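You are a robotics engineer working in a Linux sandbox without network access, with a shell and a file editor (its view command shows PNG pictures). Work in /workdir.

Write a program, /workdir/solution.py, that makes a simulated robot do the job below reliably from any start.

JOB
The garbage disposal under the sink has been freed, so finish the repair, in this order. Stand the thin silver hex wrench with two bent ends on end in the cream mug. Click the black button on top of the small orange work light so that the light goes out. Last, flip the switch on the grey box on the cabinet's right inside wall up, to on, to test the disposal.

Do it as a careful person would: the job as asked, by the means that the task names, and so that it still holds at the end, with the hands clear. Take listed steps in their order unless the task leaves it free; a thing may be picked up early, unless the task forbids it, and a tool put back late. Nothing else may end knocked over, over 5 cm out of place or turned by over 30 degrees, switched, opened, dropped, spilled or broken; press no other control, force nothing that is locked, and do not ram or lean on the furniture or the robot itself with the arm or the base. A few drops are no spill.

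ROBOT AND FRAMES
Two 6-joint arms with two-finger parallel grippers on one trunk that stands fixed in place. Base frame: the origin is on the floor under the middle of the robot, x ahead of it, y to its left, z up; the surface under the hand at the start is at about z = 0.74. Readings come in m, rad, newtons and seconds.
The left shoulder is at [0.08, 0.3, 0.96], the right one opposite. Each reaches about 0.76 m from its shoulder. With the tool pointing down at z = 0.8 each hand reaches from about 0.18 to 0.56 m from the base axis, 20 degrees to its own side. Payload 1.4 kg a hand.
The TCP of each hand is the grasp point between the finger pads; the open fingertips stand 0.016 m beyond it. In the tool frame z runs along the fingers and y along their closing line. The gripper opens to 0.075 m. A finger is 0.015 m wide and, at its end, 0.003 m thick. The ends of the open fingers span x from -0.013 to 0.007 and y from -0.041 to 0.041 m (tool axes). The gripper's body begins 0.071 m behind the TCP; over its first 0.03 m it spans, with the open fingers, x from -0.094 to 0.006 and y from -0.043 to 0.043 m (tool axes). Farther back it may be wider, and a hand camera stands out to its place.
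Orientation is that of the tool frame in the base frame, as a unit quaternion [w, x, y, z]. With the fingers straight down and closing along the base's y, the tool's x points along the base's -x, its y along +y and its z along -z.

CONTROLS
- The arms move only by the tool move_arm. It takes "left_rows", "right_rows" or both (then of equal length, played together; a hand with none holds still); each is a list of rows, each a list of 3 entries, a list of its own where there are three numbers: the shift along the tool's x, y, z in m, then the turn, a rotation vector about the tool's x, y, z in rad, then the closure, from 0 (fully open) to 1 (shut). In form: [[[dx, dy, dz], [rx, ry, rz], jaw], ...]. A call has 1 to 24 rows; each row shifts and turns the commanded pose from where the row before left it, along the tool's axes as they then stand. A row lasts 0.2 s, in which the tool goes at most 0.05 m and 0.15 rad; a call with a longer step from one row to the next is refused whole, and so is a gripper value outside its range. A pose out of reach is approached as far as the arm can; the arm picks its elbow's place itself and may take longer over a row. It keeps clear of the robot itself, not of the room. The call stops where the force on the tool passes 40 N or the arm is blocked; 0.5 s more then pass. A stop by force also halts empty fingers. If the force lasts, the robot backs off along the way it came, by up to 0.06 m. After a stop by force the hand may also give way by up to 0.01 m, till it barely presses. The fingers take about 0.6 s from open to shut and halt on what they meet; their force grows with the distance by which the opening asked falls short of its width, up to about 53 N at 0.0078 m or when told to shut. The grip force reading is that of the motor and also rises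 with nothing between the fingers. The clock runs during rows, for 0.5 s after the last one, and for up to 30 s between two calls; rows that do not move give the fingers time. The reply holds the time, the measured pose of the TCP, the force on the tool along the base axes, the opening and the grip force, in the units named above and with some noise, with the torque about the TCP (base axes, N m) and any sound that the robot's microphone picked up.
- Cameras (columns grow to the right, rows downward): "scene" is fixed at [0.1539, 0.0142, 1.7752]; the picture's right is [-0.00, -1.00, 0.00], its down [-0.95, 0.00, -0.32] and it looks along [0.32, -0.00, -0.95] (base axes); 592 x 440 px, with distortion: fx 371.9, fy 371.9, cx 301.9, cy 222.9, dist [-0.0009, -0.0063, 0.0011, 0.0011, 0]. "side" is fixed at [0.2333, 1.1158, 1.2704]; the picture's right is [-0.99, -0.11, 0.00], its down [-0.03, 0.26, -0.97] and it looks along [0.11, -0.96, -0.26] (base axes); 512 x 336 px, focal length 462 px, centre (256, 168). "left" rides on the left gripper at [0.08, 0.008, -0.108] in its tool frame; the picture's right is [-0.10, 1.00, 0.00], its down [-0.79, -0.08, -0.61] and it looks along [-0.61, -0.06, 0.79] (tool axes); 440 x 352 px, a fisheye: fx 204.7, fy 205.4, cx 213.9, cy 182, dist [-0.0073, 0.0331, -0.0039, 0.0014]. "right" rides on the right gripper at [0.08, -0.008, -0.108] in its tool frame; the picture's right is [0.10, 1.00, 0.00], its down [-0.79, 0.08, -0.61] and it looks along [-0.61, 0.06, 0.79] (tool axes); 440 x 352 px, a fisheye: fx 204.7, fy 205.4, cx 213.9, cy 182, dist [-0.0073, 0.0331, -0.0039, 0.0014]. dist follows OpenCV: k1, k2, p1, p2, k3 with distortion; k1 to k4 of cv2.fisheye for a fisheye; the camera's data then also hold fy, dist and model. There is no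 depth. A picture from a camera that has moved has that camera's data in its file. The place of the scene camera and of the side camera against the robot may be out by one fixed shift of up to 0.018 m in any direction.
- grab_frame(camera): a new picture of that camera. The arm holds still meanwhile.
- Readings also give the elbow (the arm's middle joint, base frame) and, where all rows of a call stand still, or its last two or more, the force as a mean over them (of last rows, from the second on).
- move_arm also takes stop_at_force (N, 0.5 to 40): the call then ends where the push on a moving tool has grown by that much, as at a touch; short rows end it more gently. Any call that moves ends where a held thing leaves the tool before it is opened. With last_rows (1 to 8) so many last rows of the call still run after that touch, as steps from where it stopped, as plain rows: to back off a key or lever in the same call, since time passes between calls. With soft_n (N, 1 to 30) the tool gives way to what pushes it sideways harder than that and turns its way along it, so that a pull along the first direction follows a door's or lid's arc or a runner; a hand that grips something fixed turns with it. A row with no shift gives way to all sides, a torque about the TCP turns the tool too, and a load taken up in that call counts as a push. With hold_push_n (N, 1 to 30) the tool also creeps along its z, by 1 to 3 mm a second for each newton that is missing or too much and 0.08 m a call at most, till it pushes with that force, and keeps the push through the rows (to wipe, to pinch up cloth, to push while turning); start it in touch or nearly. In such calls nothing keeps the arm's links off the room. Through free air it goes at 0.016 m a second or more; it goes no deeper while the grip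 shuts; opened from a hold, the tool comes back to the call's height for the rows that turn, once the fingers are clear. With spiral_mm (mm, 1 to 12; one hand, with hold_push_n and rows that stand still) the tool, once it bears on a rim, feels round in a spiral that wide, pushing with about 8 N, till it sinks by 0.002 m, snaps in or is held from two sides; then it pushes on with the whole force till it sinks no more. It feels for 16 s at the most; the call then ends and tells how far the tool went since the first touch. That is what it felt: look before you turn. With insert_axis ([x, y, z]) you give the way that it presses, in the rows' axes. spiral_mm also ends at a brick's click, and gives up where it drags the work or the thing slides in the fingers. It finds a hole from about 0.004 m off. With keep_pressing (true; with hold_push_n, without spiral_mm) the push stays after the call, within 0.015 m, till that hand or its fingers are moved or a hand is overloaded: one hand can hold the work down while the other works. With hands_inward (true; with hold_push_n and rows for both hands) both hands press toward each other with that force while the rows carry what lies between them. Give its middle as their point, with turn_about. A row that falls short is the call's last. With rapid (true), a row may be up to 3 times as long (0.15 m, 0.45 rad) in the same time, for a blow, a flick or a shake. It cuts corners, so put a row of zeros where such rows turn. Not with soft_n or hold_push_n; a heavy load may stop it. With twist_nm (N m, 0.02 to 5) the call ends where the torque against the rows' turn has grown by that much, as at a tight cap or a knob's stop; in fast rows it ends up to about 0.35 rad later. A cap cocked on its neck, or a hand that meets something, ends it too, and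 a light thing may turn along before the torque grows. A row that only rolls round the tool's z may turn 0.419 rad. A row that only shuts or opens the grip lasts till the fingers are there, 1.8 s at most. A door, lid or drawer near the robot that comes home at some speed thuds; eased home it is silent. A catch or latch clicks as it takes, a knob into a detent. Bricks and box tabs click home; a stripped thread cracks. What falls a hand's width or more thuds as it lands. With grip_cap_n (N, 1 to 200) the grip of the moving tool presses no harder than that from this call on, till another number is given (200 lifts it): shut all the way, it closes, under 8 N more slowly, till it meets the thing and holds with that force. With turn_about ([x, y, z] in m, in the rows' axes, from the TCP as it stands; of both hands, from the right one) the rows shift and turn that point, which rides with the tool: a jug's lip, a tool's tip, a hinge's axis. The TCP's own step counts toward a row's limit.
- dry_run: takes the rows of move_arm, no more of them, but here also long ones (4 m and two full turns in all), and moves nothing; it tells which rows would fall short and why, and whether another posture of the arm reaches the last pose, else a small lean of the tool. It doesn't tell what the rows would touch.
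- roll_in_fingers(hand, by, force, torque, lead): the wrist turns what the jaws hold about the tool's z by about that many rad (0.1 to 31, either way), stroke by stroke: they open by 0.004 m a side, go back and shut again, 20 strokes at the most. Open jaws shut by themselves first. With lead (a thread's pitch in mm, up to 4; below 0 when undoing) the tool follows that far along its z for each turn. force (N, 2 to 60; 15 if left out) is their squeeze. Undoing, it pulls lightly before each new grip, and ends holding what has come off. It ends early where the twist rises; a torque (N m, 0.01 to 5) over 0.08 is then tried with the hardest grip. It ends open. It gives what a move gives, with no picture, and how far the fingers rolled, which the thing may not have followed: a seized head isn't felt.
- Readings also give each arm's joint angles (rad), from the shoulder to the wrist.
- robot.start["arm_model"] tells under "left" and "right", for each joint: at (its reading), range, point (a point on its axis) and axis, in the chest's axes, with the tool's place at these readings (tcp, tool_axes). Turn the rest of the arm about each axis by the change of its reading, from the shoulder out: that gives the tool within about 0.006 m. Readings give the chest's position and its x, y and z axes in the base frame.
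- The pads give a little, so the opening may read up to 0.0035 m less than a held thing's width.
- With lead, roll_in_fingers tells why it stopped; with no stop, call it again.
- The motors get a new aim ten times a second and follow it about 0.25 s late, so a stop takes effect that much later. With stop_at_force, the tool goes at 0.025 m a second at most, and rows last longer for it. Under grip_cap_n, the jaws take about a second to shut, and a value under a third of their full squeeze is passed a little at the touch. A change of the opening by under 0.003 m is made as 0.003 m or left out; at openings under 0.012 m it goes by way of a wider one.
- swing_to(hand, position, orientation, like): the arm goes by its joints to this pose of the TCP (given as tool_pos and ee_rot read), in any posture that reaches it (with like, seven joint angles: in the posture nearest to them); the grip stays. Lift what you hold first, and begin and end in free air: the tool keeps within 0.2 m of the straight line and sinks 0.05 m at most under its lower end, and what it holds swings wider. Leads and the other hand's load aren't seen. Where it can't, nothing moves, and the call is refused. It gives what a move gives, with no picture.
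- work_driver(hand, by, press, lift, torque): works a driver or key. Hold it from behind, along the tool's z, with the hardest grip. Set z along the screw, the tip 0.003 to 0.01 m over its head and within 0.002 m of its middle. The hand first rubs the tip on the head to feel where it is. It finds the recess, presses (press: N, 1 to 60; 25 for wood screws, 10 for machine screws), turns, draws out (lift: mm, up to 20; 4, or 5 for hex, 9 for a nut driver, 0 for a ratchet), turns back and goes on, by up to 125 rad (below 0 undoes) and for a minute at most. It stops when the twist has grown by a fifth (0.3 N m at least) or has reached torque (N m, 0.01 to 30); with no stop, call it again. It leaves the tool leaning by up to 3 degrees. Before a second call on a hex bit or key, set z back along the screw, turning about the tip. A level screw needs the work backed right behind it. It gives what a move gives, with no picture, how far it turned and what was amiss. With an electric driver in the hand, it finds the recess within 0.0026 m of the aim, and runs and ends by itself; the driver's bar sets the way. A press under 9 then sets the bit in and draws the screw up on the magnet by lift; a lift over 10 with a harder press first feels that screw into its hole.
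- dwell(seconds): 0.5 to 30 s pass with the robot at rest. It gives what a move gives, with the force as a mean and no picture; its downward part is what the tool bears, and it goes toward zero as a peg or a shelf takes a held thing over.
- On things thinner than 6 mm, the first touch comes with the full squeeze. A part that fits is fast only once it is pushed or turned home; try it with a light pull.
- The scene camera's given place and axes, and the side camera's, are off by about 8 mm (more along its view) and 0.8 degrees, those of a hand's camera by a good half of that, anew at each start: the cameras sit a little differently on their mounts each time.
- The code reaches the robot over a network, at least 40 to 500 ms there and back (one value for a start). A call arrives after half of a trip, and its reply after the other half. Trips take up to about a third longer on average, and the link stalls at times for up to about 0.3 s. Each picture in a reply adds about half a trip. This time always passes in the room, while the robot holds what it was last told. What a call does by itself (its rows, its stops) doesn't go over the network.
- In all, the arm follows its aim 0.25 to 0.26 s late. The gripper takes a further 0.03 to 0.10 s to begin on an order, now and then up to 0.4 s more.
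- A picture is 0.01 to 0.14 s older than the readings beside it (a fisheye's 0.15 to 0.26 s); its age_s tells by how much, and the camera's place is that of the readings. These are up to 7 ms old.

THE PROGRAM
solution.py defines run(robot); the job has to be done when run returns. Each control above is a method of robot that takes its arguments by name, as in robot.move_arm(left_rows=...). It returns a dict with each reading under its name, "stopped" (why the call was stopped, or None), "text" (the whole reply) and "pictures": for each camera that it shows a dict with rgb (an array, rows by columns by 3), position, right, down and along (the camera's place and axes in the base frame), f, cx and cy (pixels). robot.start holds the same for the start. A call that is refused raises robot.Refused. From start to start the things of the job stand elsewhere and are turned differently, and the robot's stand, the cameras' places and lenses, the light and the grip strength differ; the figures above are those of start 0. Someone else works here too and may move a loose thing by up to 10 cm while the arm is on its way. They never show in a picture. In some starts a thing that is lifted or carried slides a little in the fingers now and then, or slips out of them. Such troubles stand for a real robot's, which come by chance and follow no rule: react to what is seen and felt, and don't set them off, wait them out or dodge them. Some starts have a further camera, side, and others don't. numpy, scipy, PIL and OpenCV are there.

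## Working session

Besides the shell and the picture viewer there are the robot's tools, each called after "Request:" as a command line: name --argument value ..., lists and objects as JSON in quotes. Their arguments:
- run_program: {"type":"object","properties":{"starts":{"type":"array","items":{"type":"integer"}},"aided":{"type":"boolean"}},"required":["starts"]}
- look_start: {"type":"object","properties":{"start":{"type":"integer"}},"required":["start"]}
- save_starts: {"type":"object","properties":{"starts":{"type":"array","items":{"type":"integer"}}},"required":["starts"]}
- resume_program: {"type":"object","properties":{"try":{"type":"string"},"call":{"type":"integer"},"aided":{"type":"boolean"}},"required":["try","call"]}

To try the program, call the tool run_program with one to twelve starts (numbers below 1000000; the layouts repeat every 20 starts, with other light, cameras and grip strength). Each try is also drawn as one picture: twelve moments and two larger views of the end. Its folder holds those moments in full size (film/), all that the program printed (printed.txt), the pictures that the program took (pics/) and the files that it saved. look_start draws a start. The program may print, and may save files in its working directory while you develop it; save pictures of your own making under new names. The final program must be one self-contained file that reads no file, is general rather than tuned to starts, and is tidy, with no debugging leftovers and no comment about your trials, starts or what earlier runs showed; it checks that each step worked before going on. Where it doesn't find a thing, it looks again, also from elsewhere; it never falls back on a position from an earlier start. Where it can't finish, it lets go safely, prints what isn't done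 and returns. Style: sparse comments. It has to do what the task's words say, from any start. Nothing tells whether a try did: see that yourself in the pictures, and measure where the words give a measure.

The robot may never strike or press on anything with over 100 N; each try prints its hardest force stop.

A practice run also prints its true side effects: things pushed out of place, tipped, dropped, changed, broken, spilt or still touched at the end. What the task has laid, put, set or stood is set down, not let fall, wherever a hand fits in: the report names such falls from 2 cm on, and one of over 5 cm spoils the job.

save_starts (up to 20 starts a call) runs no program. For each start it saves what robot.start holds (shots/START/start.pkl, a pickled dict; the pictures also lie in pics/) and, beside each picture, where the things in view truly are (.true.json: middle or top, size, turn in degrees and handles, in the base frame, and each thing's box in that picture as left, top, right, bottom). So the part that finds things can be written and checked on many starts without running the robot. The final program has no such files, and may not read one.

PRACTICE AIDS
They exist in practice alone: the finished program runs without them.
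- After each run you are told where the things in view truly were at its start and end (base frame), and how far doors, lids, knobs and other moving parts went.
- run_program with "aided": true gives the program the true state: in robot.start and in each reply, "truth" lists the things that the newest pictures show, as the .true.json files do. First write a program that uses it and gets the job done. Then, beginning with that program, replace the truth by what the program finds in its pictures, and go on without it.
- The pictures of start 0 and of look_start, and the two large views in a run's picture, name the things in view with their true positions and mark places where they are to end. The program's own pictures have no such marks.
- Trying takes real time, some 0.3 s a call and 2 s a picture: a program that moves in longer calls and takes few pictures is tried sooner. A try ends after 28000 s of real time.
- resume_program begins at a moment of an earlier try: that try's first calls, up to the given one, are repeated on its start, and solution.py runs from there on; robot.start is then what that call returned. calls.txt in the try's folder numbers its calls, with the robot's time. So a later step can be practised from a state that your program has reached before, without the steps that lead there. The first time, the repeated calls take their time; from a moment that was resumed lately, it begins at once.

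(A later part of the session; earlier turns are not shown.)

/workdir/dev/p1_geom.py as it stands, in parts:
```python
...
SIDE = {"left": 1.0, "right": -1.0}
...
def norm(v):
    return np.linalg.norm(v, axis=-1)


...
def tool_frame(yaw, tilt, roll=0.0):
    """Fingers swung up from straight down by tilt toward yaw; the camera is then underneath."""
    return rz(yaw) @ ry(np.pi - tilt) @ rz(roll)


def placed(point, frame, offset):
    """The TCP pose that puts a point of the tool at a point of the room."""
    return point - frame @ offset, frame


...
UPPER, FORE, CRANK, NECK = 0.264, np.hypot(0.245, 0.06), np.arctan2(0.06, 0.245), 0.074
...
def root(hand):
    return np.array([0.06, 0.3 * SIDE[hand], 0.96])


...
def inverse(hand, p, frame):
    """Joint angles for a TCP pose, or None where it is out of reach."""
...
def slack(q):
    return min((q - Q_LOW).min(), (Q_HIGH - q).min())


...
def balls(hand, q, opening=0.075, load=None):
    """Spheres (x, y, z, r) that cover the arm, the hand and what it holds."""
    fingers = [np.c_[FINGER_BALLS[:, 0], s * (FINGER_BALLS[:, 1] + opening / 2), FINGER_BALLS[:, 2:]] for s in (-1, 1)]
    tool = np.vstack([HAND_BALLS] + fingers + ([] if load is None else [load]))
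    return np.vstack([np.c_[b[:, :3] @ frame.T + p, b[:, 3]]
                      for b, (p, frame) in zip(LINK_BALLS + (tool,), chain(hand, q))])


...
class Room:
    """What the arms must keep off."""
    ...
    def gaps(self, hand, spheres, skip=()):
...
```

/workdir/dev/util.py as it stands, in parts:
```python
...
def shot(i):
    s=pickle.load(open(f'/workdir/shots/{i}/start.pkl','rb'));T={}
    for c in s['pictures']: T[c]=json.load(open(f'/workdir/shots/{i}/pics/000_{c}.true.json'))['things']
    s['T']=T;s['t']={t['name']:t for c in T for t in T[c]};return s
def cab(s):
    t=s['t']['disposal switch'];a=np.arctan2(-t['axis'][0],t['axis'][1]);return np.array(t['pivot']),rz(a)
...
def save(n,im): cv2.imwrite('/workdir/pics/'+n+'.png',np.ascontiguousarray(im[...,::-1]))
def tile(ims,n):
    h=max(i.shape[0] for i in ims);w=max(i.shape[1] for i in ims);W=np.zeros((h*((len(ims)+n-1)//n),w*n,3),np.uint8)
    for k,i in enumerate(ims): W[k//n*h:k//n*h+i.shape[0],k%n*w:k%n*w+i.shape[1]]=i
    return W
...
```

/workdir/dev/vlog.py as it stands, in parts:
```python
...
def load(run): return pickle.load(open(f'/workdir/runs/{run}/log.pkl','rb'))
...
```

```bash
cd /workdir; cat dev/p3_plan.py dev/p4_robot.py
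```

```text
# ---------------------------------------------------------------- choosing poses

GRIP_IN = 0.026
HOVER = 0.04
RAISE = 0.115


def merit(room, hand, poses, opening, skip=(), enough=0.035, least=0.008):
    """How well the arm can take these poses: up to 2, or None if it cannot."""
    worst_slack, worst_gap = 0.3, enough
    for pose in poses:
        q = inverse(hand, *pose)
        if q is None:
            return None
        worst_slack = min(worst_slack, slack(q))
        gaps = room.gaps(hand, balls(hand, q, opening), skip)
        worst_gap = min(worst_gap, np.delete(gaps, [-8, -7, -4, -3]).min(), gaps.min() + 0.012)
        if worst_slack < 0.08 or worst_gap < least:
            return None
    return worst_slack / 0.3 + worst_gap / enough


def pick_pose(centre, yaw, tilt, inset=GRIP_IN):
    """The hand on the lying wrench, whose free end points along yaw and toward the camera."""
    grip = np.r_[centre[:2], TABLE + ROD] - (SHAFT / 2 + ROD - inset) * heading(yaw)
    return placed(grip, tool_frame(yaw + np.pi, -tilt), PINCH)


def lifted(pose, by):
    return pose[0] + by * UP, pose[1]


def pick_merit(room, hand, centre, yaw, tilt, inset=GRIP_IN):
    pose = pick_pose(centre, yaw, tilt, inset)
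    low = merit(room, hand, [pose, lifted(pose, -0.0)], 0.03)
    high = low and merit(room, hand, [lifted(pose, HOVER), lifted(pose, 0.1)], 0.075)
    return high and min(low, high)


def stand_pose(mug, yaw, tilt, free_end):
    """The hand with the wrench's free end (tool frame) on the floor of the mug."""
    return placed(np.r_[mug[:2], MUG_FLOOR + ROD], tool_frame(yaw, tilt), free_end)


def best_stand(room, hand, mug, shaft, reach):
    """Merit, yaw and tilt for standing up a wrench that runs along shaft in the tool frame."""
    upright = np.arctan2(shaft[0], shaft[2])
    best = None
    for lean, yaw in itertools.product((0.2, 0.1), np.radians(np.arange(-170, 180, 10))):
        pose = stand_pose(mug, yaw, upright - lean, PINCH + reach * shaft)
        value = merit(room, hand, [pose, lifted(pose, RAISE), lifted(pose, 0.05)], 0.04, skip=("mug",))
        if value:
            q = inverse(hand, *pose)
            value -= 0.1 * abs(q[5]) + 0.1 * abs(q[4]) - lean
            if best is None or value > best[0]:
                best = value, yaw, upright - lean
    return best


def held_shaft(tilt):
    return np.array([np.cos(tilt), 0, np.sin(tilt)])


def pick_options(room, centre, yaw, mug):
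    """Ways to take the wrench so that the same hand can stand it in the mug, best first."""
    options = []
    for hand, tilt in itertools.product(SIDE, np.radians([18, 12, 6, 0])):
        picks = [(pick_merit(room, hand, centre, y, tilt), y) for y in (yaw, wrap(yaw + np.pi))]
        if any(value for value, _ in picks):
            stand = best_stand(room, hand, mug, held_shaft(tilt), SHAFT + ROD - GRIP_IN)
            options += [(min(value, stand[0]) + 0.3 * (value + stand[0]) + 0.5 * tilt, hand, y, tilt)
                        for value, y in picks if value and stand]
    return sorted(options, reverse=True)


def press_options(room, button):
    """Hand frames for pressing the button with the shut fingertips, best first."""
    options = []
    for hand, tilt, swing in itertools.product(SIDE, np.radians(np.arange(5, 66, 10)), np.radians(np.arange(-60, 61, 20))):
        away = button - root(hand)
        frame = tool_frame(np.arctan2(away[1], away[0]) + swing, tilt)
        pose = placed(button, frame, TIP)
        value = merit(room, hand, [pose, lifted(pose, 0.06), lifted(pose, -0.015)], 0.0, skip=("light",))
        if value:
            options.append((value - 0.6 * abs(tilt - 0.1) - 0.3 * abs(swing), hand, frame))
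    return sorted(options, key=lambda o: -o[0])


UNDER = np.array([-0.014, 0.0, -0.028])


def flip_options(room):
    """Hand frames for lifting the lever with the shut fingertips, best first."""
    pivot, axes = room.cabinet
    inward = np.arctan2(axes[1, 0], axes[0, 0])
    options = []
    for hand, yaw, rise, roll in itertools.product(SIDE, np.radians(np.arange(-48, 13, 4)),
                                                   np.radians([12, 16, 20, 25, 30]), np.radians([-20, 0, 20])):
        frame = tool_frame(inward + yaw, np.pi / 2 + rise, roll)
        postures = [inverse(hand, *placed(pivot + axes @ (UNDER + d), frame, TIP)) for d in ([0, 0, 0], [0, 0, 0.03], [-0.06, 0, 0])]
        if all(q is not None for q in postures):
            gap = min(np.delete(room.gaps(hand, balls(hand, q, 0.0)), [-8, -4]).min() for q in postures)
            room_left = min(slack(q) for q in postures)
            options.append((min(gap, 0.025) / 0.025 + 0.5 * min(room_left, 0.4) / 0.4 + 0.5 * rise - 0.3 * abs(roll) - 0.3 * abs(yaw + 0.2),
                            hand, frame, gap, room_left, np.degrees([yaw, rise, roll])))
    return sorted(options, key=lambda o: -o[0])


# ---------------------------------------------------------------- driving the arms

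class Arm:
    """One arm, with the pose it was last told to hold."""

    def __init__(self, job, hand):
        self.job, self.hand = job, hand
        self.p, self.frame = self.pose()
        self.jaw = 1 - self.opening() / 0.075

    def reading(self, name):
        return np.array(self.job.last[f"{self.hand}_{name}"], float)

    def opening(self):
        return float(self.reading("opening"))

    def joints(self):
        a, s = self.reading("joint angles"), SIDE[self.hand]
        return np.array([-s * a[0], a[1], a[3], a[4], s * (a[5] - np.pi / 2), -s * a[6]])

    def pose(self):
        return self.reading("tool_pos"), forward(self.hand, self.joints())[1]

    def point(self, offset):
        p, frame = self.pose()
        return p + frame @ offset

    def play(self, poses, opening=None, pace=0.03, **options):
        """Go through the poses; returns why the arm stopped early, or None."""
        if opening is not None:
            self.jaw = float(np.clip(1 - opening / 0.075, 0, 1))
        steps, p, frame = [], self.p, self.frame
        for to_p, to_frame in poses:
            spin = rotvec(frame.T @ to_frame)
            count = max(1, int(np.ceil(max(norm(to_p - p), 0.3 * norm(spin)) / pace)))
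            steps += [(p + (to_p - p) * t, frame @ turn(spin * t)) for t in np.arange(1, count + 1) / count]
            p, frame = to_p, to_frame
        for first in range(0, len(steps), 24):
            batch = [(self.p, self.frame)] + steps[first:first + 24]
            rows = [[(a[1].T @ (b[0] - a[0])).tolist(), rotvec(a[1].T @ b[1]).tolist(), self.jaw]
                    for a, b in zip(batch, batch[1:])]
            stopped = self.job.call("move_arm", **{f"{self.hand}_rows": rows}, **options)["stopped"]
            self.p, self.frame = batch[-1]
            if stopped:
                row = re.search(r"row (\d+)", stopped)
                k = min(int(row.group(1)), len(rows)) if row else len(rows)
                (a, self.frame), (b, _) = batch[k - 1], batch[k]
                line = (b - a) / max(norm(b - a), 1e-9)
                self.p = a + line * ((self.pose()[0] - a) @ line)
                return stopped
        return None

    def shift(self, by, **options):
        return self.play([(self.p + by, self.frame)], **options)

    def grip(self, opening):
        return self.play([(self.p, self.frame)], opening)

    def aim(self, point, offset, within=0.002, tries=5):
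        """Correct the command until a point of the tool is measured at the given place."""
        for _ in range(tries):
            error = point - self.point(offset)
            if norm(error) < within:
                break
            self.shift(error * min(1.0, 0.03 / norm(error)), pace=0.012)

    def travel(self, pose, opening=None, load=None, pace=0.03):
        """Go to a pose through free air."""
        job = self.job
        job.room.arms = {name: balls(name, arm.joints()) for name, arm in job.arms.items()}
        goal = inverse(self.hand, *pose)
        start = np.clip(self.joints(), Q_LOW + 0.01, Q_HIGH - 0.01)
        path = goal is not None and find_path(job.room, self.hand, start, goal, max(self.opening(), opening or 0), load)
        if not path:
            raise Trouble(f"no clear way for the {self.hand} arm")
        stride = 2 if pace >= 0.03 else 1
        poses = [forward(self.hand, q) for q in path[1:-1:stride]] + [pose]
        return self.play(poses, opening, pace)
```

```bash
cd /workdir; cat dev/aidlib.py; echo -------; cat dev/e2.py; echo ------; cat dev/util.py dev/cam.py dev/vlog.py
```

```text
import pickle
np.set_printoptions(precision=4,suppress=True,linewidth=200)
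def rest_pose(hand):
    return np.array([0.30, 0.40*SIDE[hand], 1.03]), tool_frame(-0.0*SIDE[hand], 0.6)
class Job:
    def __init__(self, robot):
        self.robot=robot; self.last=dict(robot.start); self.room=Room(); self.T={}; self.log=[]
        self.arms={h:Arm(self,h) for h in SIDE}; self.note(robot.start,'start')
    def note(self,r,tag):
        tr=r.get('truth',[])
        if isinstance(tr,dict): tr=tr.get('things',[])
        for t in tr: self.T[t['name']]=t
    def call(self,name,**kw):
        r=getattr(self.robot,name)(**kw); self.last.update(r); self.note(r,name)
        if r['stopped']: print('   stop',r["stopped"])
        for l in r['text'].split('\n'):
            if 'sound' in l or 'heard' in l or 'short' in l: print('   ',l[:200])
        return r
    def look(self,cam,tag):
        r=self.call('grab_frame',camera=cam)
        self.log.append(dict(tag=tag,cam=cam,pic=r['pictures'][cam],truth=r.get('truth'),T=dict(self.T),last={k:v for k,v in self.last.items() if k.startswith(('left','right','clock'))}))
    def show(self,tag,arm,off=TIP):
        print(tag,self.last['clock'],'at',arm.point(off),'cmd',arm.p+arm.frame@off,'F',arm.reading('wrist_force'),'open',arm.opening())
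def run(robot):
    job=Job(robot)
    try: work(job)
    finally: pickle.dump(job.log,open('log.pkl','wb'))
def work(job):
-------
    T=job.T;room=job.room
    t=T['disposal switch'];pv,ax=room.cabinet=np.array(t['pivot']),rz(np.arctan2(-t['axis'][0],t['axis'][1]))
    f=flip_options(room)
    if f: _,h,F,*_=f[0]
    else:
        h='left';d=pv-root(h);F=tool_frame(np.arctan2(d[1],d[0]),np.pi/2+0.26)
    a=job.arms[h];under=np.array([-0.014,0,-0.012]) if f else np.array([-0.017,0,-0.012])
    u=pv+ax@under+[0,0,0.013]+ax@([0,-0.008,0] if h=='right' else [0,0,0]);fw=F[:,2]*[1,1,0]
    a.shift(0.08*UP);a.travel(rest_pose(h))
    def sync(p,F):
        x,y,z,w=Rotation.from_matrix(F).as_quat()
        job.call('swing_to',hand=h,position=p.tolist(),orientation=[w,x,y,z]);a.p,a.frame=p,F
    a.travel(placed(u-0.18*fw,F,TIP));job.look(h,'sw180')
    a.travel(placed(u-0.11*fw,F,TIP));sync(*placed(u-0.10*fw,F,TIP));job.look(h,'sw100')
    qc=inverse(h,a.p,a.frame)
    def go(q1,opening=None,step=0.015):
        nonlocal qc
        q1=np.clip(q1,Q_LOW,Q_HIGH);n=int(np.abs(q1-qc).max()/step)+1
        s=a.play([forward(h,qc+(q1-qc)*t) for t in np.arange(1,n+1)/n],opening);qc=q1
        if s: raise Trouble(s)
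    def reach(p,tries=4):
        qd=inverse(h,*placed(p,F,TIP))
        while qd is None:
            p=p-0.001*fw;qd=inverse(h,*placed(p,F,TIP))
        for k in range(tries):
            e=qd-a.joints()
            if k and norm(a.point(TIP)-p)<0.003: break
            go(qc+e*(1 if k==0 else 0.7),0.024);job.show('reach',a);print('    ',p-a.point(TIP),qd-a.joints())
        return qd
    reach(u-0.06*fw);job.look(h,'sw60');reach(u-0.03*fw);job.look(h,'sw30');qd=reach(u);job.look(h,'sw0');job.look('side','sw0')
    a.jaw=1;a.play([(a.p,a.frame)],grip_cap_n=20);job.show('grip',a);job.look(h,'swgrip');job.look('side','swgrip')
    J=jacobian(h,qd,TIP);z0=a.point(TIP)[2];q0=qc.copy()
    for k in range(1,16):
        dq=J.T@(UP*k)/STIFFNESS;dq[1]-=min(k,4)*0.006
        go(q0+dq);job.show('lift',a);print('    ',k,a.point(TIP)[2]-z0,a.joints(),T['disposal switch']['now'])
        if T['disposal switch']['now']>20: break
    job.look(h,'swup');job.look('side','swup')
    go(a.joints());job.show('relax',a);print(T['disposal switch']['now'])
    a.grip(0.024);print(T['disposal switch']['now'])
    reach(u-0.05*fw,1);job.look(h,'sw50after');reach(u-0.1*fw,1);job.look(h,'sw100after');job.look('scene','end')
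    r=job.call('dwell',seconds=1);print(r['text'][-200:])
------
import pickle,json,glob,os
from kin import *;from cam import *
from scipy.optimize import least_squares
np.set_printoptions(precision=4,suppress=True,linewidth=200)
def shot(i):
    s=pickle.load(open(f'/workdir/shots/{i}/start.pkl','rb'));T={}
    for c in s['pictures']: T[c]=json.load(open(f'/workdir/shots/{i}/pics/000_{c}.true.json'))['things']
    s['T']=T;s['t']={t['name']:t for c in T for t in T[c]};return s
def cab(s):
    t=s['t']['disposal switch'];a=np.arctan2(-t['axis'][0],t['axis'][1]);return np.array(t['pivot']),rz(a)
def wire(im,cam,lo,hi,R,p,col,sc):
    import itertools
    C=np.array(list(itertools.product(*zip(lo,hi))))
    for i in range(8):
        for b in (1,2,4):
            if not i&b:
                P=np.linspace(C[i],C[i|b],30)@R.T+p
                ok=((P-cam.p)@cam.R[:,2])>0.02
                if ok.sum()>1: cv2.polylines(im,[np.int32(((cam.pix(P[ok])+0.5)*sc-0.5)*16)],False,col,1,cv2.LINE_AA,4)
def big(cam,sc,g=0.7): return cv2.resize(np.uint8(255*(cam.rgb/255.)**g),None,fx=sc,fy=sc,interpolation=cv2.INTER_CUBIC)
def save(n,im): cv2.imwrite('/workdir/pics/'+n+'.png',np.ascontiguousarray(im[...,::-1]))
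def tile(ims,n):
    h=max(i.shape[0] for i in ims);w=max(i.shape[1] for i in ims);W=np.zeros((h*((len(ims)+n-1)//n),w*n,3),np.uint8)
    for k,i in enumerate(ims): W[k//n*h:k//n*h+i.shape[0],k%n*w:k%n*w+i.shape[1]]=i
    return W
def truecam(s,c):
    cam=Cam(s['pictures'][c]);X=[];U=[];H,W=cam.rgb.shape[:2]
    for t in s['T'][c]:
        b=t.get('box',[0,0,0,0])
        if t['name'] in('radish end','carrot end','work light button','disposal switch','work light') and b[0]>0 and b[1]>0 and b[2]<W and b[3]<H:
            X.append(t['centre']);U.append([(b[0]+b[2])/2-0.5,(b[1]+b[3])/2-0.5])
    p0,R0=cam.p.copy(),cam.R.copy()
    def f(x):
        cam.p=p0+x[:3];cam.R=Ro.from_rotvec(x[3:]).as_matrix()@R0
        return np.r_[(cam.pix(np.array(X))-U).ravel()/0.6 if X else [],x[:3]/0.008,x[3:]/0.012]
    r=least_squares(f,np.zeros(6),loss='soft_l1');f(r.x);cam.err=r.x;return cam
def patch(cam,o,ex,ey,n,m,step):
    a,b=np.meshgrid((np.arange(n)-(n-1)/2)*step,(np.arange(m)-(m-1)/2)*step)
    uv=cam.pix(np.array(o)+a[...,None]*np.array(ex)+b[...,None]*np.array(ey)).astype(np.float32)
    return cv2.remap(cam.rgb,uv[...,0],uv[...,1],cv2.INTER_CUBIC)
import numpy as np, cv2
class Cam:
    def __init__(s,d):
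        s.rgb=d.get('rgb');s.p=np.array(d['position'],float)
        u,_,v=np.linalg.svd(np.array([d['right'],d['down'],d['along']],float).T);s.R=u@v
        s.f=np.array([d['f'],d.get('fy',d['f'])]);s.c=np.array([d['cx'],d['cy']])
        s.model=d.get('model');s.k=np.array(d.get('dist',[0]*5),float)
    def pix(s,X):
        X=(np.asarray(X,float)-s.p)@s.R;x,y,z=X[...,0],X[...,1],X[...,2];k=s.k
        if s.model=='fisheye':
            r=np.hypot(x,y)+1e-12;t=np.arctan2(r,z);t2=np.minimum(t*t,2.5)
            g=t*(1+t2*(k[0]+t2*(k[1]+t2*(k[2]+t2*k[3]))))/r;a,b=x*g,y*g
        else:
            z=np.maximum(z,1e-3);x,y=x/z,y/z;r2=np.minimum(x*x+y*y,1.5);g=1+r2*(k[0]+r2*(k[1]+r2*k[4]))
            a=x*g+2*k[2]*x*y+k[3]*(r2+2*x*x);b=y*g+k[2]*(r2+2*y*y)+2*k[3]*x*y
        return np.stack([a,b],-1)*s.f+s.c
    def ray(s,uv):
        m=((np.asarray(uv,float).reshape(-1,1,2)-s.c)/s.f)
        if s.model=='fisheye':
            m=m[:,0];d=np.linalg.norm(m,axis=1)+1e-12;t=d.copy();k=s.k
            for _ in range(12): t2=t*t;t=0.5*t+0.5*d/(1+t2*(k[0]+t2*(k[1]+t2*(k[2]+t2*k[3]))))
            v=np.c_[m*(np.sin(t)/d)[:,None],np.cos(t)]
        else:
            v=np.c_[cv2.undistortPoints(m,np.eye(3),s.k)[:,0],np.ones(len(m))];v/=np.linalg.norm(v,axis=1)[:,None]
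        return (v@s.R.T).reshape(np.shape(uv)[:-1]+(3,))
    def onz(s,uv,z):
        d=s.ray(uv);return s.p+d*((z-s.p[2])/d[...,2])[...,None]
import sys
from util import *
def load(run): return pickle.load(open(f'/workdir/runs/{run}/log.pkl','rb'))
if __name__=='__main__':
    L=load(sys.argv[1]);pat=sys.argv[2];ims=[]
    import re
    for e in L:
        if re.search(pat,e['tag']+':'+e['cam']):
            im=cv2.resize(e['pic']['rgb'],(440,352)) if e['cam'] in('scene','side') else e['pic']['rgb'].copy()
            cv2.putText(im,e['tag'],(5,15),0,0.5,(255,255,0));ims.append(im)
    save('o',tile(ims,4))
```

```bash
cd /workdir/dev; python vlog.py 007_start13 'sw'; cat ../runs/007_start13/printed.txt | tail -50; cat ../runs/007_start0/printed.txt | tail -40
```

```text
reach 16.1 at [ 0.7581 -0.1396  1.0404] cmd [ 0.7615 -0.1396  1.0338] F [-9.6 -3.1  2. ] open 0.0242
     [0.0008 0.0006 0.0006] [ 0.001   0.005  -0.0124  0.0071 -0.0029  0.0012]
reach 20.3 at [ 0.788  -0.1428  1.0426] cmd [ 0.7906 -0.1432  1.0341] F [-8.  -2.1  0.8] open 0.0242
     [-0.0005 -0.0002 -0.0016] [ 0.0013 -0.0022  0.0082 -0.0038 -0.0033 -0.0017]
reach 26.7 at [ 0.8141 -0.1456  1.0409] cmd [ 0.8177 -0.1474  1.0322] F [-10.4  -3.    0.7] open 0.0242
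     [ 0.0019 -0.0014  0.0001] [-0.0044  0.0115 -0.0265  0.0184  0.0054  0.0006]
grip 28.9 at [ 0.8152 -0.1461  1.0386] cmd [ 0.8177 -0.1474  1.0322] F [-6.2 -2.   0.1] open 0.0094
lift 30.0 at [ 0.8152 -0.1466  1.0396] cmd [ 0.8157 -0.1476  1.0525] F [-16.9  -5.1  -0.5] open 0.0094
     1 0.0009856200929310166 [ 0.305   1.302   0.578  -0.611  -0.4292 -0.126 ] -25.0
lift 30.9 at [ 0.8157 -0.1466  1.041 ] cmd [ 0.8131 -0.148   1.0728] F [-13.8  -4.2  -3.3] open 0.0094
     2 0.002348722330609343 [ 0.307   1.306   0.564  -0.599  -0.4332 -0.122 ] -24.9
lift 32.0 at [ 0.8156 -0.1454  1.0415] cmd [ 0.8099 -0.1486  1.0929] F [-19.8  -5.5  -3.3] open 0.0094
     3 0.0028995173250701 [ 0.309   1.307   0.555  -0.588  -0.4362 -0.122 ] -24.8
lift 33.0 at [ 0.8152 -0.1468  1.044 ] cmd [ 0.8061 -0.1494  1.113 ] F [12.6  5.3 -4.8] open 0.0094
     4 0.005375435416709706 [ 0.305   1.302   0.564  -0.597  -0.4342 -0.119 ] -24.8
lift 34.0 at [ 0.8143 -0.1471  1.0436] cmd [ 0.8025 -0.1501  1.1285] F [-12.1  -3.4  -6.1] open 0.0094
     5 0.005004116531678537 [ 0.305   1.295   0.578  -0.606  -0.4342 -0.12  ] -24.8
lift 34.9 at [ 0.8148 -0.147   1.0455] cmd [ 0.7986 -0.1509  1.1439] F [14.7  5.3 -7.4] open 0.0094
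     6 0.006847176000756239 [ 0.305   1.297   0.571  -0.604  -0.4342 -0.119 ] -24.9
lift 35.9 at [ 0.8143 -0.1468  1.045 ] cmd [ 0.7942 -0.1518  1.1591] F [-18.2  -5.   -6.8] open 0.0094
     7 0.006375828384872051 [ 0.307   1.29    0.585  -0.613  -0.4342 -0.12  ] -24.9
   stop stopped in row 2 (right hand): the arm was blocked (hand on something outside); the commanded pose is now the measured one
Traceback (most recent call last):
  File "solution.py", line 467, in run
    try: work(job)
         ~~~~^^^^^
  File "solution.py", line 504, in work
    go(q0+dq);job.show('lift',a);print('    ',k,a.point(TIP)[2]-z0,a.joints(),T['disposal switch']['now'])
    ~~^^^^^^^
  File "solution.py", line 489, in go
    if s: raise Trouble(s)
          ^^^^^^^^^^^^^^^^
<run_path>.Trouble: stopped in row 2 (right hand): the arm was blocked (hand on something outside); the commanded pose is now the measured one
reach 16.3 at [ 0.6625 -0.0164  1.0425] cmd [ 0.6659 -0.0158  1.0357] F [-6.6  2.6  0.8] open 0.0246
     [ 0.0009  0.0009 -0.0015] [ 0.0021  0.0011 -0.001   0.0054 -0.0036 -0.002 ]
reach 19.6 at [ 0.6901 -0.0264  1.041 ] cmd [ 0.6928 -0.0269  1.0338] F [-7.1  4.   0.6] open 0.0246
     [-0.0004 -0.0008  0.    ] [-0.0001 -0.003  -0.0006  0.0082 -0.0012 -0.0033]
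reach 23.5 at [ 0.7147 -0.0375  1.0403] cmd [ 0.7187 -0.0387  1.0338] F [-17.7   9.4   0.4] open 0.0244
     [ 0.0013 -0.0015  0.0007] [-0.0008  0.0129 -0.0185 -0.0046 -0.0003  0.0025]
grip 25.1 at [ 0.7156 -0.0407  1.0416] cmd [ 0.7187 -0.0387  1.0338] F [-1.8  0.4 -0.2] open 0.0147
lift 26.8 at [ 0.7155 -0.0408  1.0422] cmd [ 0.7172 -0.038   1.0543] F [-8.1  3.  -2.4] open 0.0147
     1 0.0006000180951986067 [-0.497   1.004   1.152  -0.859   0.0702  0.014 ] -25.0
lift 27.8 at [ 0.7157 -0.0406  1.0434] cmd [ 0.7151 -0.037   1.0748] F [-7.2  3.7 -3.3] open 0.0147
     2 0.0017791730713532239 [-0.497   1.002   1.15   -0.86    0.0712  0.016 ] -25.0
lift 28.8 at [ 0.7158 -0.0404  1.044 ] cmd [ 0.7124 -0.0356  1.0951] F [-4.9  2.2 -2.5] open 0.0147
     3 0.00237917307135338 [-0.497   1.002   1.15   -0.86    0.0712  0.016 ] -25.0
   stop stopped in row 2 (left hand): the arm was blocked (hand on something outside); the commanded pose is now the measured one
Traceback (most recent call last):
  File "solution.py", line 467, in run
    try: work(job)
         ~~~~^^^^^
  File "solution.py", line 504, in work
    go(q0+dq);job.show('lift',a);print('    ',k,a.point(TIP)[2]-z0,a.joints(),T['disposal switch']['now'])
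    ~~^^^^^^^
  File "solution.py", line 489, in go
    if s: raise Trouble(s)
          ^^^^^^^^^^^^^^^^
<run_path>.Trouble: stopped in row 2 (left hand): the arm was blocked (hand on something outside); the commanded pose is now the measured one
```

View /workdir/pics/o.png

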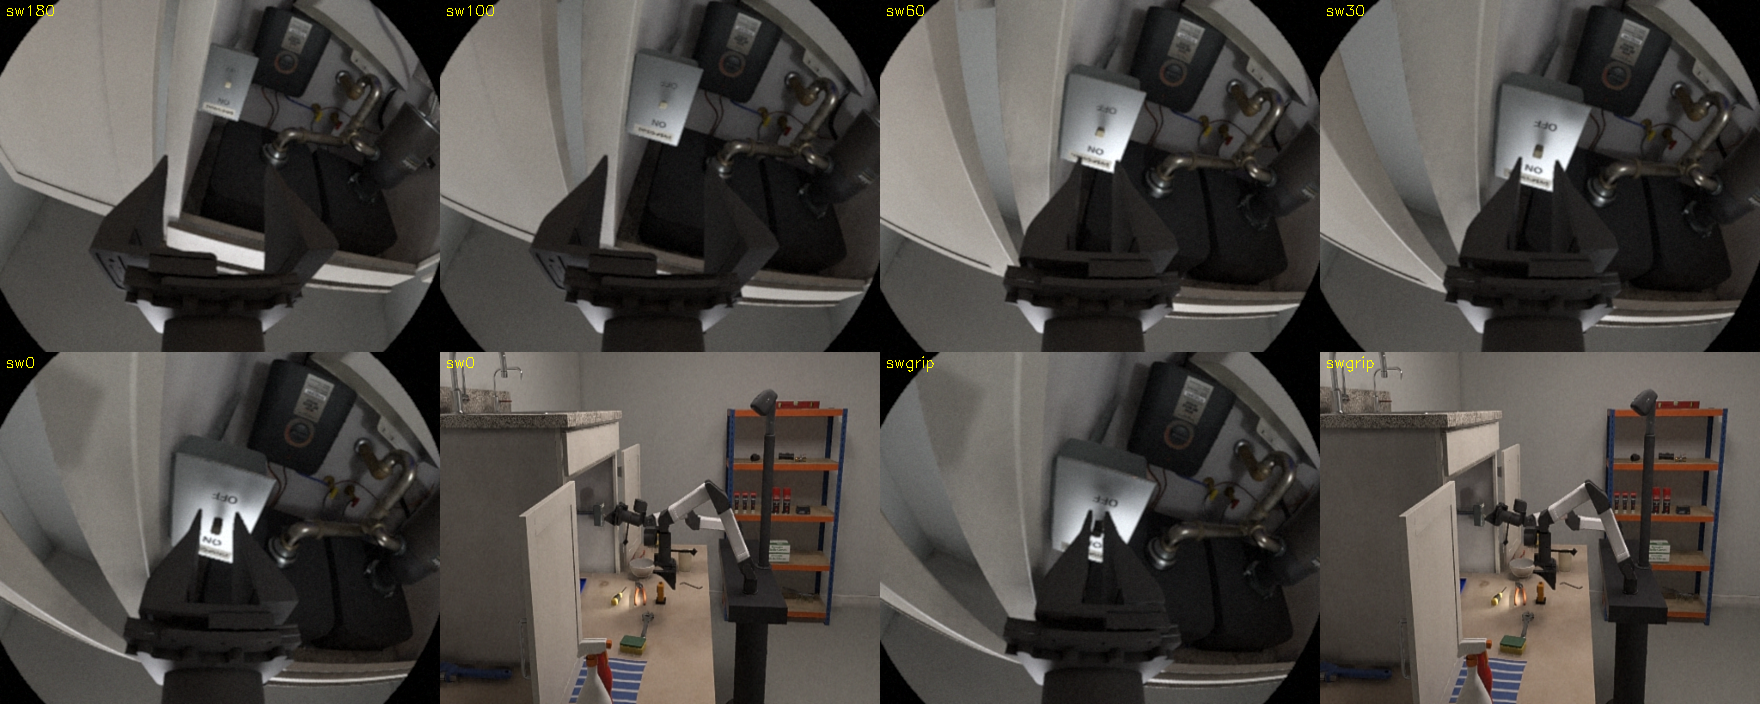

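```bash
cd /workdir/dev; cat > z1.py <<'E'
from vlog import *
ims=[]
for run in ('007_start0','007_start13','007_start15'):
    L=load(run)
    for e in L:
        if e['tag'] in('sw30','sw0','swgrip'):
            cam=Cam(e['pic']);pv=np.array(e['T']['disposal switch']['pivot']);u=cam.pix(pv).astype(int)
            if e['tag']=='sw0' and e['cam']=='side': continue
            h=30 if e['cam']=='side' else 45
            im=np.pad(e['pic']['rgb'],((h,h),(h,h),(0,0)))[u[1]:u[1]+2*h,u[0]:u[0]+2*h]
            im=np.uint8(255*(im/255.)**0.6)
            ims.append(cv2.resize(im,(400,400),interpolation=cv2.INTER_CUBIC))
    print(L[0]['T']['disposal switch'])
save('o',tile(ims,4))
E
python z1.py; cat ../runs/007_start15/printed.txt
```

```text
{'name': 'disposal switch', 'centre': [0.717, -0.039, 1.034], 'handles': [[0.711, -0.039, 1.031]], 'moves': 'turns', 'axis': [0.0, 1.0, 0.0], 'pivot': [0.73, -0.039, 1.04], 'now': -25.0, 'shut_open': [-25.0, 25.0]}
{'name': 'disposal switch', 'centre': [0.817, -0.139, 1.034], 'handles': [[0.811, -0.139, 1.031]], 'moves': 'turns', 'axis': [0.0, 1.0, 0.0], 'pivot': [0.83, -0.139, 1.04], 'now': -25.0, 'shut_open': [-25.0, 25.0]}
{'name': 'disposal switch', 'centre': [0.817, 0.061, 1.034], 'handles': [[0.811, 0.061, 1.031]], 'moves': 'turns', 'axis': [0.0, 1.0, 0.0], 'pivot': [0.83, 0.061, 1.04], 'now': -25.0, 'shut_open': [-25.0, 25.0]}
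reach 16.1 at [0.7576 0.0788 1.0432] cmd [0.7593 0.0765 1.0351] F [-7.4  1.5  1.1] open 0.0242
     [ 0.0001 -0.0006 -0.0022] [-0.0012  0.0027  0.0017  0.0014 -0.0003  0.0044]
reach 20.5 at [0.7855 0.0694 1.0406] cmd [0.7865 0.0673 1.0317] F [-7.6  3.4  0.2] open 0.0242
     [-0.0002  0.0002  0.0004] [-0.0008 -0.0007  0.0035 -0.0061 -0.0007  0.0043]
reach 28.5 at [0.813  0.0604 1.0413] cmd [0.8133 0.0584 1.0316] F [-0.9  0.1  2. ] open 0.0242
     [ 0.      0.0006 -0.0003] [ 0.0017 -0.0039  0.0086 -0.0039 -0.0011  0.0002]
grip 30.5 at [0.8136 0.0603 1.0386] cmd [0.8133 0.0584 1.0316] F [-2.2  0.3  1.9] open 0.0
lift 31.9 at [0.8132 0.0621 1.0446] cmd [0.8113 0.059  1.0536] F [ 9.9 -3.4 -2.2] open 0.0
     1 0.006066978217237562 [-0.307   1.372   0.417  -0.501   0.0052  0.003 ] -25.0
lift 33.1 at [0.81   0.0617 1.0635] cmd [0.8085 0.0599 1.0756] F [-8.5  3.5 -0.5] open 0.0
     2 0.02496480381935995 [-0.309   1.347   0.44   -0.543   0.0072  0.003 ] -25.0
lift 34.1 at [0.8092 0.0629 1.0786] cmd [0.8051 0.061  1.0974] F [-6.3  1.5 -0.5] open 0.0
     3 0.040068565191687666 [-0.309   1.354   0.396  -0.538   0.0052  0.003 ] -25.0
lift 35.1 at [0.8037 0.0625 1.105 ] cmd [0.8008 0.0623 1.1191] F [11.7 -2.9 -2.1] open 0.0
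     4 0.0664712992007046 [-0.311   1.332   0.4    -0.578   0.0072  0.005 ] -25.0
lift 36.3 at [0.7994 0.0637 1.1258] cmd [0.7969 0.0636 1.136 ] F [-7.   2.6 -0.2] open 0.0
     5 0.08723714132777527 [-0.311   1.319   0.389  -0.604   0.0072  0.005 ] -25.0
lift 37.3 at [0.798  0.0647 1.1315] cmd [0.7925 0.065  1.1529] F [ 1.1 -0.2 -2. ] open 0.0
     6 0.0929642133097599 [-0.311   1.318   0.387  -0.616   0.0092  0.003 ] -25.0
lift 38.2 at [0.7912 0.0663 1.1585] cmd [0.7876 0.0666 1.1695] F [-3.5  1.5  0.1] open 0.0
     7 0.11993030441689911 [-0.311   1.3     0.37   -0.639   0.0092  0.005 ] -25.0
lift 39.2 at [0.7863 0.0688 1.1735] cmd [0.7821 0.0683 1.186 ] F [ 8.5 -2.7 -1.3] open 0.0
     8 0.13487305471562405 [-0.311   1.286   0.382  -0.681   0.0072  0.003 ] -25.0
lift 40.2 at [0.7797 0.0708 1.1901] cmd [0.7763 0.0702 1.2022] F [-3.4  0.6 -1.6] open 0.0
     9 0.1515159379488087 [-0.311   1.255   0.415  -0.728   0.0072  0.003 ] -25.0
lift 41.1 at [0.7727 0.0734 1.2103] cmd [0.7699 0.0723 1.2183] F [-1.4  0.9 -1.2] open 0.0
     10 0.17174303751747821 [-0.311   1.248   0.394  -0.745   0.0072  0.005 ] -25.0
lift 42.2 at [0.7681 0.0746 1.2194] cmd [0.7631 0.0744 1.234 ] F [-3.8  1.1 -0.8] open 0.0
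     11 0.18086520020745622 [-0.311   1.239   0.405  -0.778   0.0072  0.005 ] -25.0
lift 43.2 at [0.7577 0.0783 1.2472] cmd [0.7558 0.0768 1.2496] F [-0.9 -0.7  0.2] open 0.0
     12 0.20859653975870174 [-0.309   1.25    0.326  -0.773   0.0072  0.007 ] -25.0
lift 44.2 at [0.7508 0.0807 1.2608] cmd [0.7481 0.0792 1.2648] F [-4.   1.5  1.4] open 0.0
     13 0.22225472699676319 [-0.309   1.23    0.34   -0.803   0.0052  0.007 ] -25.0
lift 45.2 at [0.7466 0.0811 1.2662] cmd [0.7399 0.0819 1.2798] F [ 5.8 -2.2 -1.3] open 0.0
     14 0.22761400718499925 [-0.311   1.23    0.344  -0.836   0.0072  0.007 ] -25.0
lift 46.2 at [0.7293 0.0873 1.2991] cmd [0.7313 0.0846 1.2944] F [-2.5  1.   1.1] open 0.0
     15 0.26048183518392354 [-0.309   1.232   0.272  -0.848   0.0052  0.007 ] -25.0
relax 47.8 at [0.726  0.0893 1.3046] cmd [0.7293 0.0877 1.299 ] F [-0.6 -0.1  0.9] open 0.0
-25.0
-25.0
reach 61.0 at [0.7758 0.0734 1.037 ] cmd [0.7732 0.0733 1.05  ] F [ 9.8 -3.5 -0.4] open 0.024
     [-0.0089  0.002   0.004 ] [-0.0011 -0.0474  0.0809 -0.0358  0.0016 -0.0007]
reach 68.2 at [0.7205 0.0906 1.0405] cmd [0.7178 0.0901 1.0521] F [ 5.4 -1.5 -1.2] open 0.024
     [ 0.0002 -0.0009  0.0005] [-0.0019  0.0055 -0.0021 -0.0106  0.0024 -0.0004]
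ngles: [0.003, 0.466, 0.0, 1.63, 1.044, 1.566, -0.005]
right_elbow: [0.1989, -0.2999, 1.1961]
chest position: [-0.0001, -0.0001, 0.9598]
chest axes: [[1.0, 0.0, 0.0], [0.0, 1.0, 0.0], [0.0, 0.0, 1.0]]
```

View /workdir/pics/o.png

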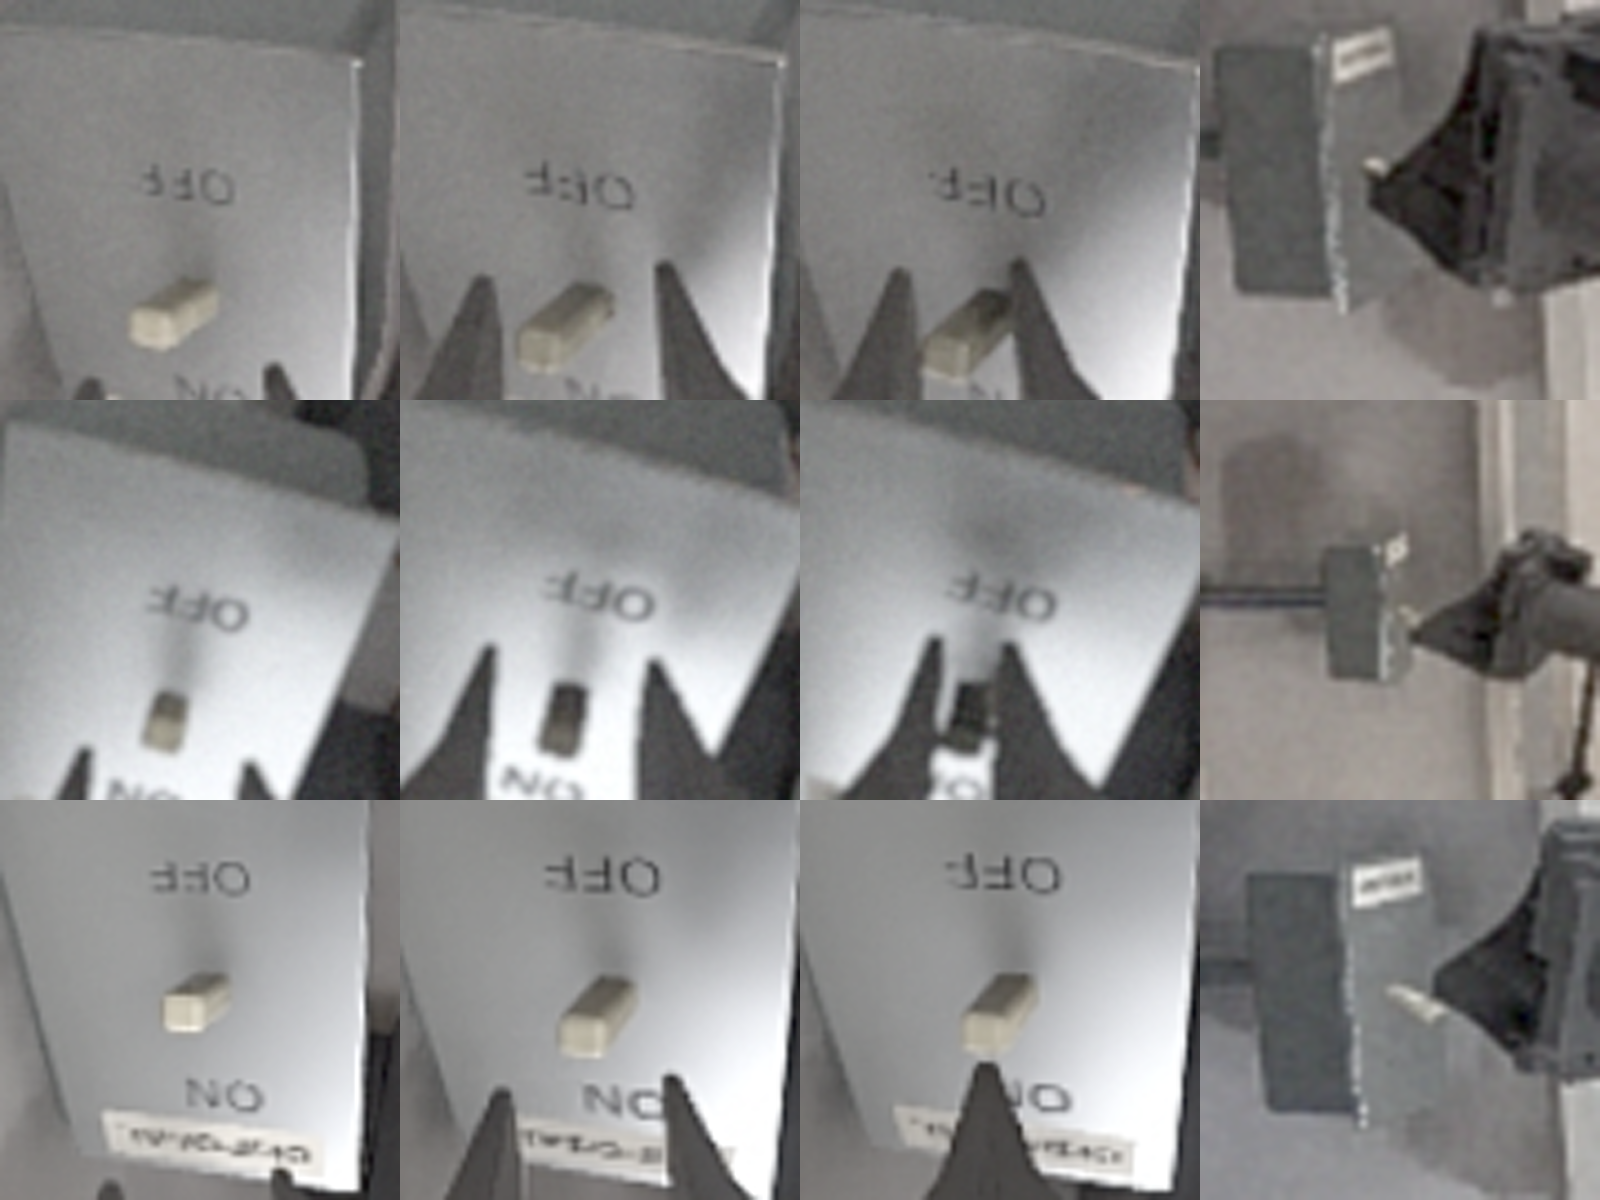

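```bash
cd /workdir/dev; cat t_plan.py | head -40; cat > t_fork.py <<'E'
exec(open('p1_geom.py').read())
from util import shot,cab
np.set_printoptions(precision=3,suppress=True,linewidth=200)
seen=set()
for i in range(20):
    s=shot(i);pv,ax=cab(s);key=tuple(pv.round(2))
    if key in seen: continue
    seen.add(key)
    room=Room();room.cabinet=(pv,ax);inward=np.arctan2(ax[1,0],ax[0,0])
    print(i,pv,round(np.degrees(inward)),[(h,round(float(norm(pv-root(h))),3),round(np.degrees(np.arctan2(*(pv-root(h))[1::-1])-inward))) for h in SIDE])
    for roll in (-90,-60,60,90):
        best=[]
        for hand,yaw,rise in itertools.product(SIDE,range(-48,20,4),(-10,-5,0,5,10,15)):
            F=tool_frame(inward+np.radians(yaw),np.pi/2+np.radians(rise),np.radians(roll))
            op=0.03;low=np.array([0,np.sign(-F[2,1])*op/2,0.016])
            qs=[inverse(hand,*placed(pv+ax@(np.array([-0.010,0,-0.022])+d),F,low)) for d in ([0,0,0],[-0.005,0,0.03],[-0.06,0,0])]
            if any(q is None for q in qs): continue
            gap=min(np.delete(room.gaps(hand,balls(hand,q,op)),[-8,-4]).min() for q in qs)
            best.append((round(min(gap,0.025)/0.025+0.5*min(min(slack(q) for q in qs),0.4)/0.4-abs(yaw+12)/100-abs(rise)/100,2),hand,yaw,rise,round(gap,3),round(min(slack(q) for q in qs),2),round(qs[0][2]-CRANK,2),(F[:,0]@ax).round(1)))
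        best.sort(key=lambda b:-b[0]);print('    ',roll,best[:1])
E
python t_fork.py | sed 's/np.float64//g'
```

```text
import time
exec(open('p1_geom.py').read()+open('p3_plan.py').read())
from util import shot,cab
np.set_printoptions(precision=3,suppress=True,linewidth=200)
def mkroom(s):
    t=s['t'];room=Room();room.cabinet=cab(s)
    m=t['mug'];mug=np.array(m['centre'])-0.019*heading(np.radians(m['yaw']))
    room.posts={'mug':(mug,0.04,MUG_TOP),'handle':(mug+0.058*heading(np.radians(m['yaw'])),0.022,MUG_TOP-0.008),'light':(np.array(t['work light']['centre']),0.038,BUTTON_TOP),'bowl':(np.array(t['scrap bowl']['centre']),0.076,0.808)}
    return room,mug
if __name__=='__main__':
  for i in range(20):
    s=shot(i);room,mug=mkroom(s);w=s['t']['offset hex wrench'];t0=time.time()
    o=pick_options(room,np.array(w['centre']),np.radians(w['yaw']+2),mug)
    b=press_options(room,np.array(s['t']['work light button']['handles'][0]))
    f=flip_options(room)
    print(i,[(round(v,2),h,int(np.degrees(y)),round(np.degrees(t))) for v,h,y,t in o[:2]],'|',[(round(v,2),h,round(np.degrees(np.arccos(-F[2,2])))) for v,h,F in b[:1]],'|',[(x[1],round(x[3],3),round(x[4],2),x[5]) for x in f[:1]],round(time.time()-t0,1))
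0 [ 0.73  -0.039  1.04 ] 0 [('left', 0.755, -27), ('right', 0.723, 21)]
     -90 [(1.42, 'left', -20, 0, (0.028), (0.49), (0.87), array([-0.3, -0.9, -0. ]))]
     -60 [(1.34, 'left', -28, 0, (0.028), (0.76), (0.79), array([-0.4, -0.8, -0.5]))]
     60 [(1.18, 'left', -44, 0, (0.027), (0.78), (0.81), array([ 0.6,  0.6, -0.5]))]
     90 [((1.15), 'left', -44, 0, (0.024), (0.49), (0.88), array([ 0.7,  0.7, -0. ]))]
1 [0.827 0.206 1.04 ] 45 [('left', 0.777, -52), ('right', 0.922, -12)]
     -90 [((1.4), 'left', -20, 0, (0.028), (0.39), (0.44), array([-0.3, -0.9, -0. ]))]
     -60 [(1.3, 'left', -32, 0, (0.031), (0.42), (0.49), array([-0.5, -0.7, -0.5]))]
     60 [(1.13, 'left', -44, 5, (0.028), (0.41), (0.46), array([ 0.6,  0.6, -0.5]))]
     90 [(1.14, 'left', -48, 0, (0.03), (0.41), (0.46), array([ 0.7,  0.7, -0. ]))]
2 [ 0.78  -0.089  1.04 ] 0 [('left', 0.822, -28), ('right', 0.755, 16)]
     -90 [((0.63), 'right', -8, 5, (0.011), (0.23), (0.24), array([-0.1, -1. , -0. ]))]
     -60 [((0.64), 'right', -8, 5, (0.006), (0.39), (0.4), array([-0.1, -0.9, -0.5]))]
     60 [((0.51), 'right', -28, 10, (0.008), (0.36), (0.37), array([ 0.5,  0.7, -0.5]))]
     90 [((0.57), 'right', -32, 5, (0.008), (0.4), (0.41), array([ 0.5,  0.8, -0. ]))]
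4 [0.756 0.276 1.04 ] 45 [('left', 0.701, -47), ('right', 0.907, -5)]
     -90 [(1.42, 'left', -20, 0, (0.028), (0.49), (1.23), array([-0.3, -0.9, -0. ]))]
     -60 [(1.34, 'left', -28, 0, (0.028), (0.8), (1.21), array([-0.4, -0.8, -0.5]))]
     60 [(1.18, 'left', -44, 0, (0.027), (0.81), (1.19), array([ 0.6,  0.6, -0.5]))]
     90 [((1.15), 'left', -44, 0, (0.024), (0.49), (1.2), array([ 0.7,  0.7, -0. ]))]
5 [0.83  0.061 1.04 ] 0 [('left', 0.81, -17), ('right', 0.854, 25)]
     -90 []
     -60 []
     60 []
     90 []
6 [ 0.73  -0.089  1.04 ] 0 [('left', 0.779, -30), ('right', 0.707, 17)]
     -90 [(1.42, 'left', -20, 0, (0.028), (0.49), (0.64), array([-0.3, -0.9, -0. ]))]
     -60 [(1.34, 'left', -28, 0, (0.028), (0.5), (0.54), array([-0.4, -0.8, -0.5]))]
     60 [(1.18, 'left', -44, 0, (0.027), (0.52), (0.55), array([ 0.6,  0.6, -0.5]))]
     90 [((1.15), 'left', -44, 0, (0.024), (0.49), (0.64), array([ 0.7,  0.7, -0. ]))]
7 [ 0.78  -0.039  1.04 ] 0 [('left', 0.8, -25), ('right', 0.77, 20)]
     -90 [((1.26), 'left', -20, 5, (0.029), (0.31), (0.32), array([-0.3, -0.9, -0. ]))]
     -60 [((1.15), 'left', -24, 10, (0.026), (0.3), (0.3), array([-0.3, -0.8, -0.5]))]
     60 [((0.98), 'left', -40, 10, (0.024), (0.33), (0.33), array([ 0.6,  0.6, -0.5]))]
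     90 [((1.02), 'left', -44, 5, (0.024), (0.34), (0.35), array([ 0.7,  0.7, -0. ]))]
10 [ 0.771 -0.402  1.04 ] -45 [('left', 1.002, 0), ('right', 0.723, 37)]
     -90 [((-0.01), 'right', 4, 5, (-0.007), (0.37), (0.39), array([ 0.1, -1. , -0. ]))]
     -60 [((0.04), 'right', 4, 0, (-0.007), (0.39), (0.45), array([ 0.1, -0.9, -0.5]))]
     60 [((0.02), 'right', -12, 5, (-0.01), (0.39), (0.63), array([ 0.2,  0.8, -0.5]))]
     90 [((-0.01), 'right', -24, 0, (-0.002), (0.15), (0.27), array([ 0.4,  0.9, -0. ]))]
13 [ 0.83  -0.139  1.04 ] 0 [('left', 0.89, -30), ('right', 0.791, 12)]
     -90 [((-0.28), 'right', 4, 5, (-0.007), (0.16), (0.16), array([ 0.1, -1. , -0. ]))]
     -60 [((-0.33), 'right', 4, 5, (-0.01), (0.24), (0.26), array([ 0.1, -0.9, -0.5]))]
     60 [((0.01), 'right', -12, 10, (-0.009), (0.39), (0.39), array([ 0.3,  0.8, -0.5]))]
     90 [((0.03), 'right', -16, 5, (-0.009), (0.41), (0.41), array([ 0.3,  1. , -0. ]))]
16 [ 0.771 -0.473  1.04 ] -45 [('left', 1.053, -2), ('right', 0.736, 31)]
     -90 [((0.02), 'right', 4, 5, (-0.007), (0.4), (0.44), array([ 0.1, -1. , -0. ]))]
     -60 [((0.11), 'right', 0, 5, (-0.004), (0.36), (0.39), array([ 0. , -0.9, -0.5]))]
     60 [((0.11), 'right', -20, 5, (-0.003), (0.29), (0.32), array([ 0.3,  0.8, -0.5]))]
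     90 [((0.15), 'right', -24, 0, (-0.002), (0.28), (0.34), array([ 0.4,  0.9, -0. ]))]
17 [0.78  0.011 1.04 ] 0 [('left', 0.78, -22), ('right', 0.788, 23)]
     -90 [(1.42, 'left', -20, 0, (0.028), (0.49), (0.57), array([-0.3, -0.9, -0. ]))]
     -60 [((1.33), 'left', -24, 0, (0.024), (0.45), (0.48), array([-0.4, -0.8, -0.5]))]
     60 [(1.18, 'left', -44, 0, (0.027), (0.44), (0.47), array([ 0.6,  0.6, -0.5]))]
     90 [((1.15), 'left', -44, 0, (0.024), (0.49), (0.6), array([ 0.7,  0.7, -0. ]))]
```

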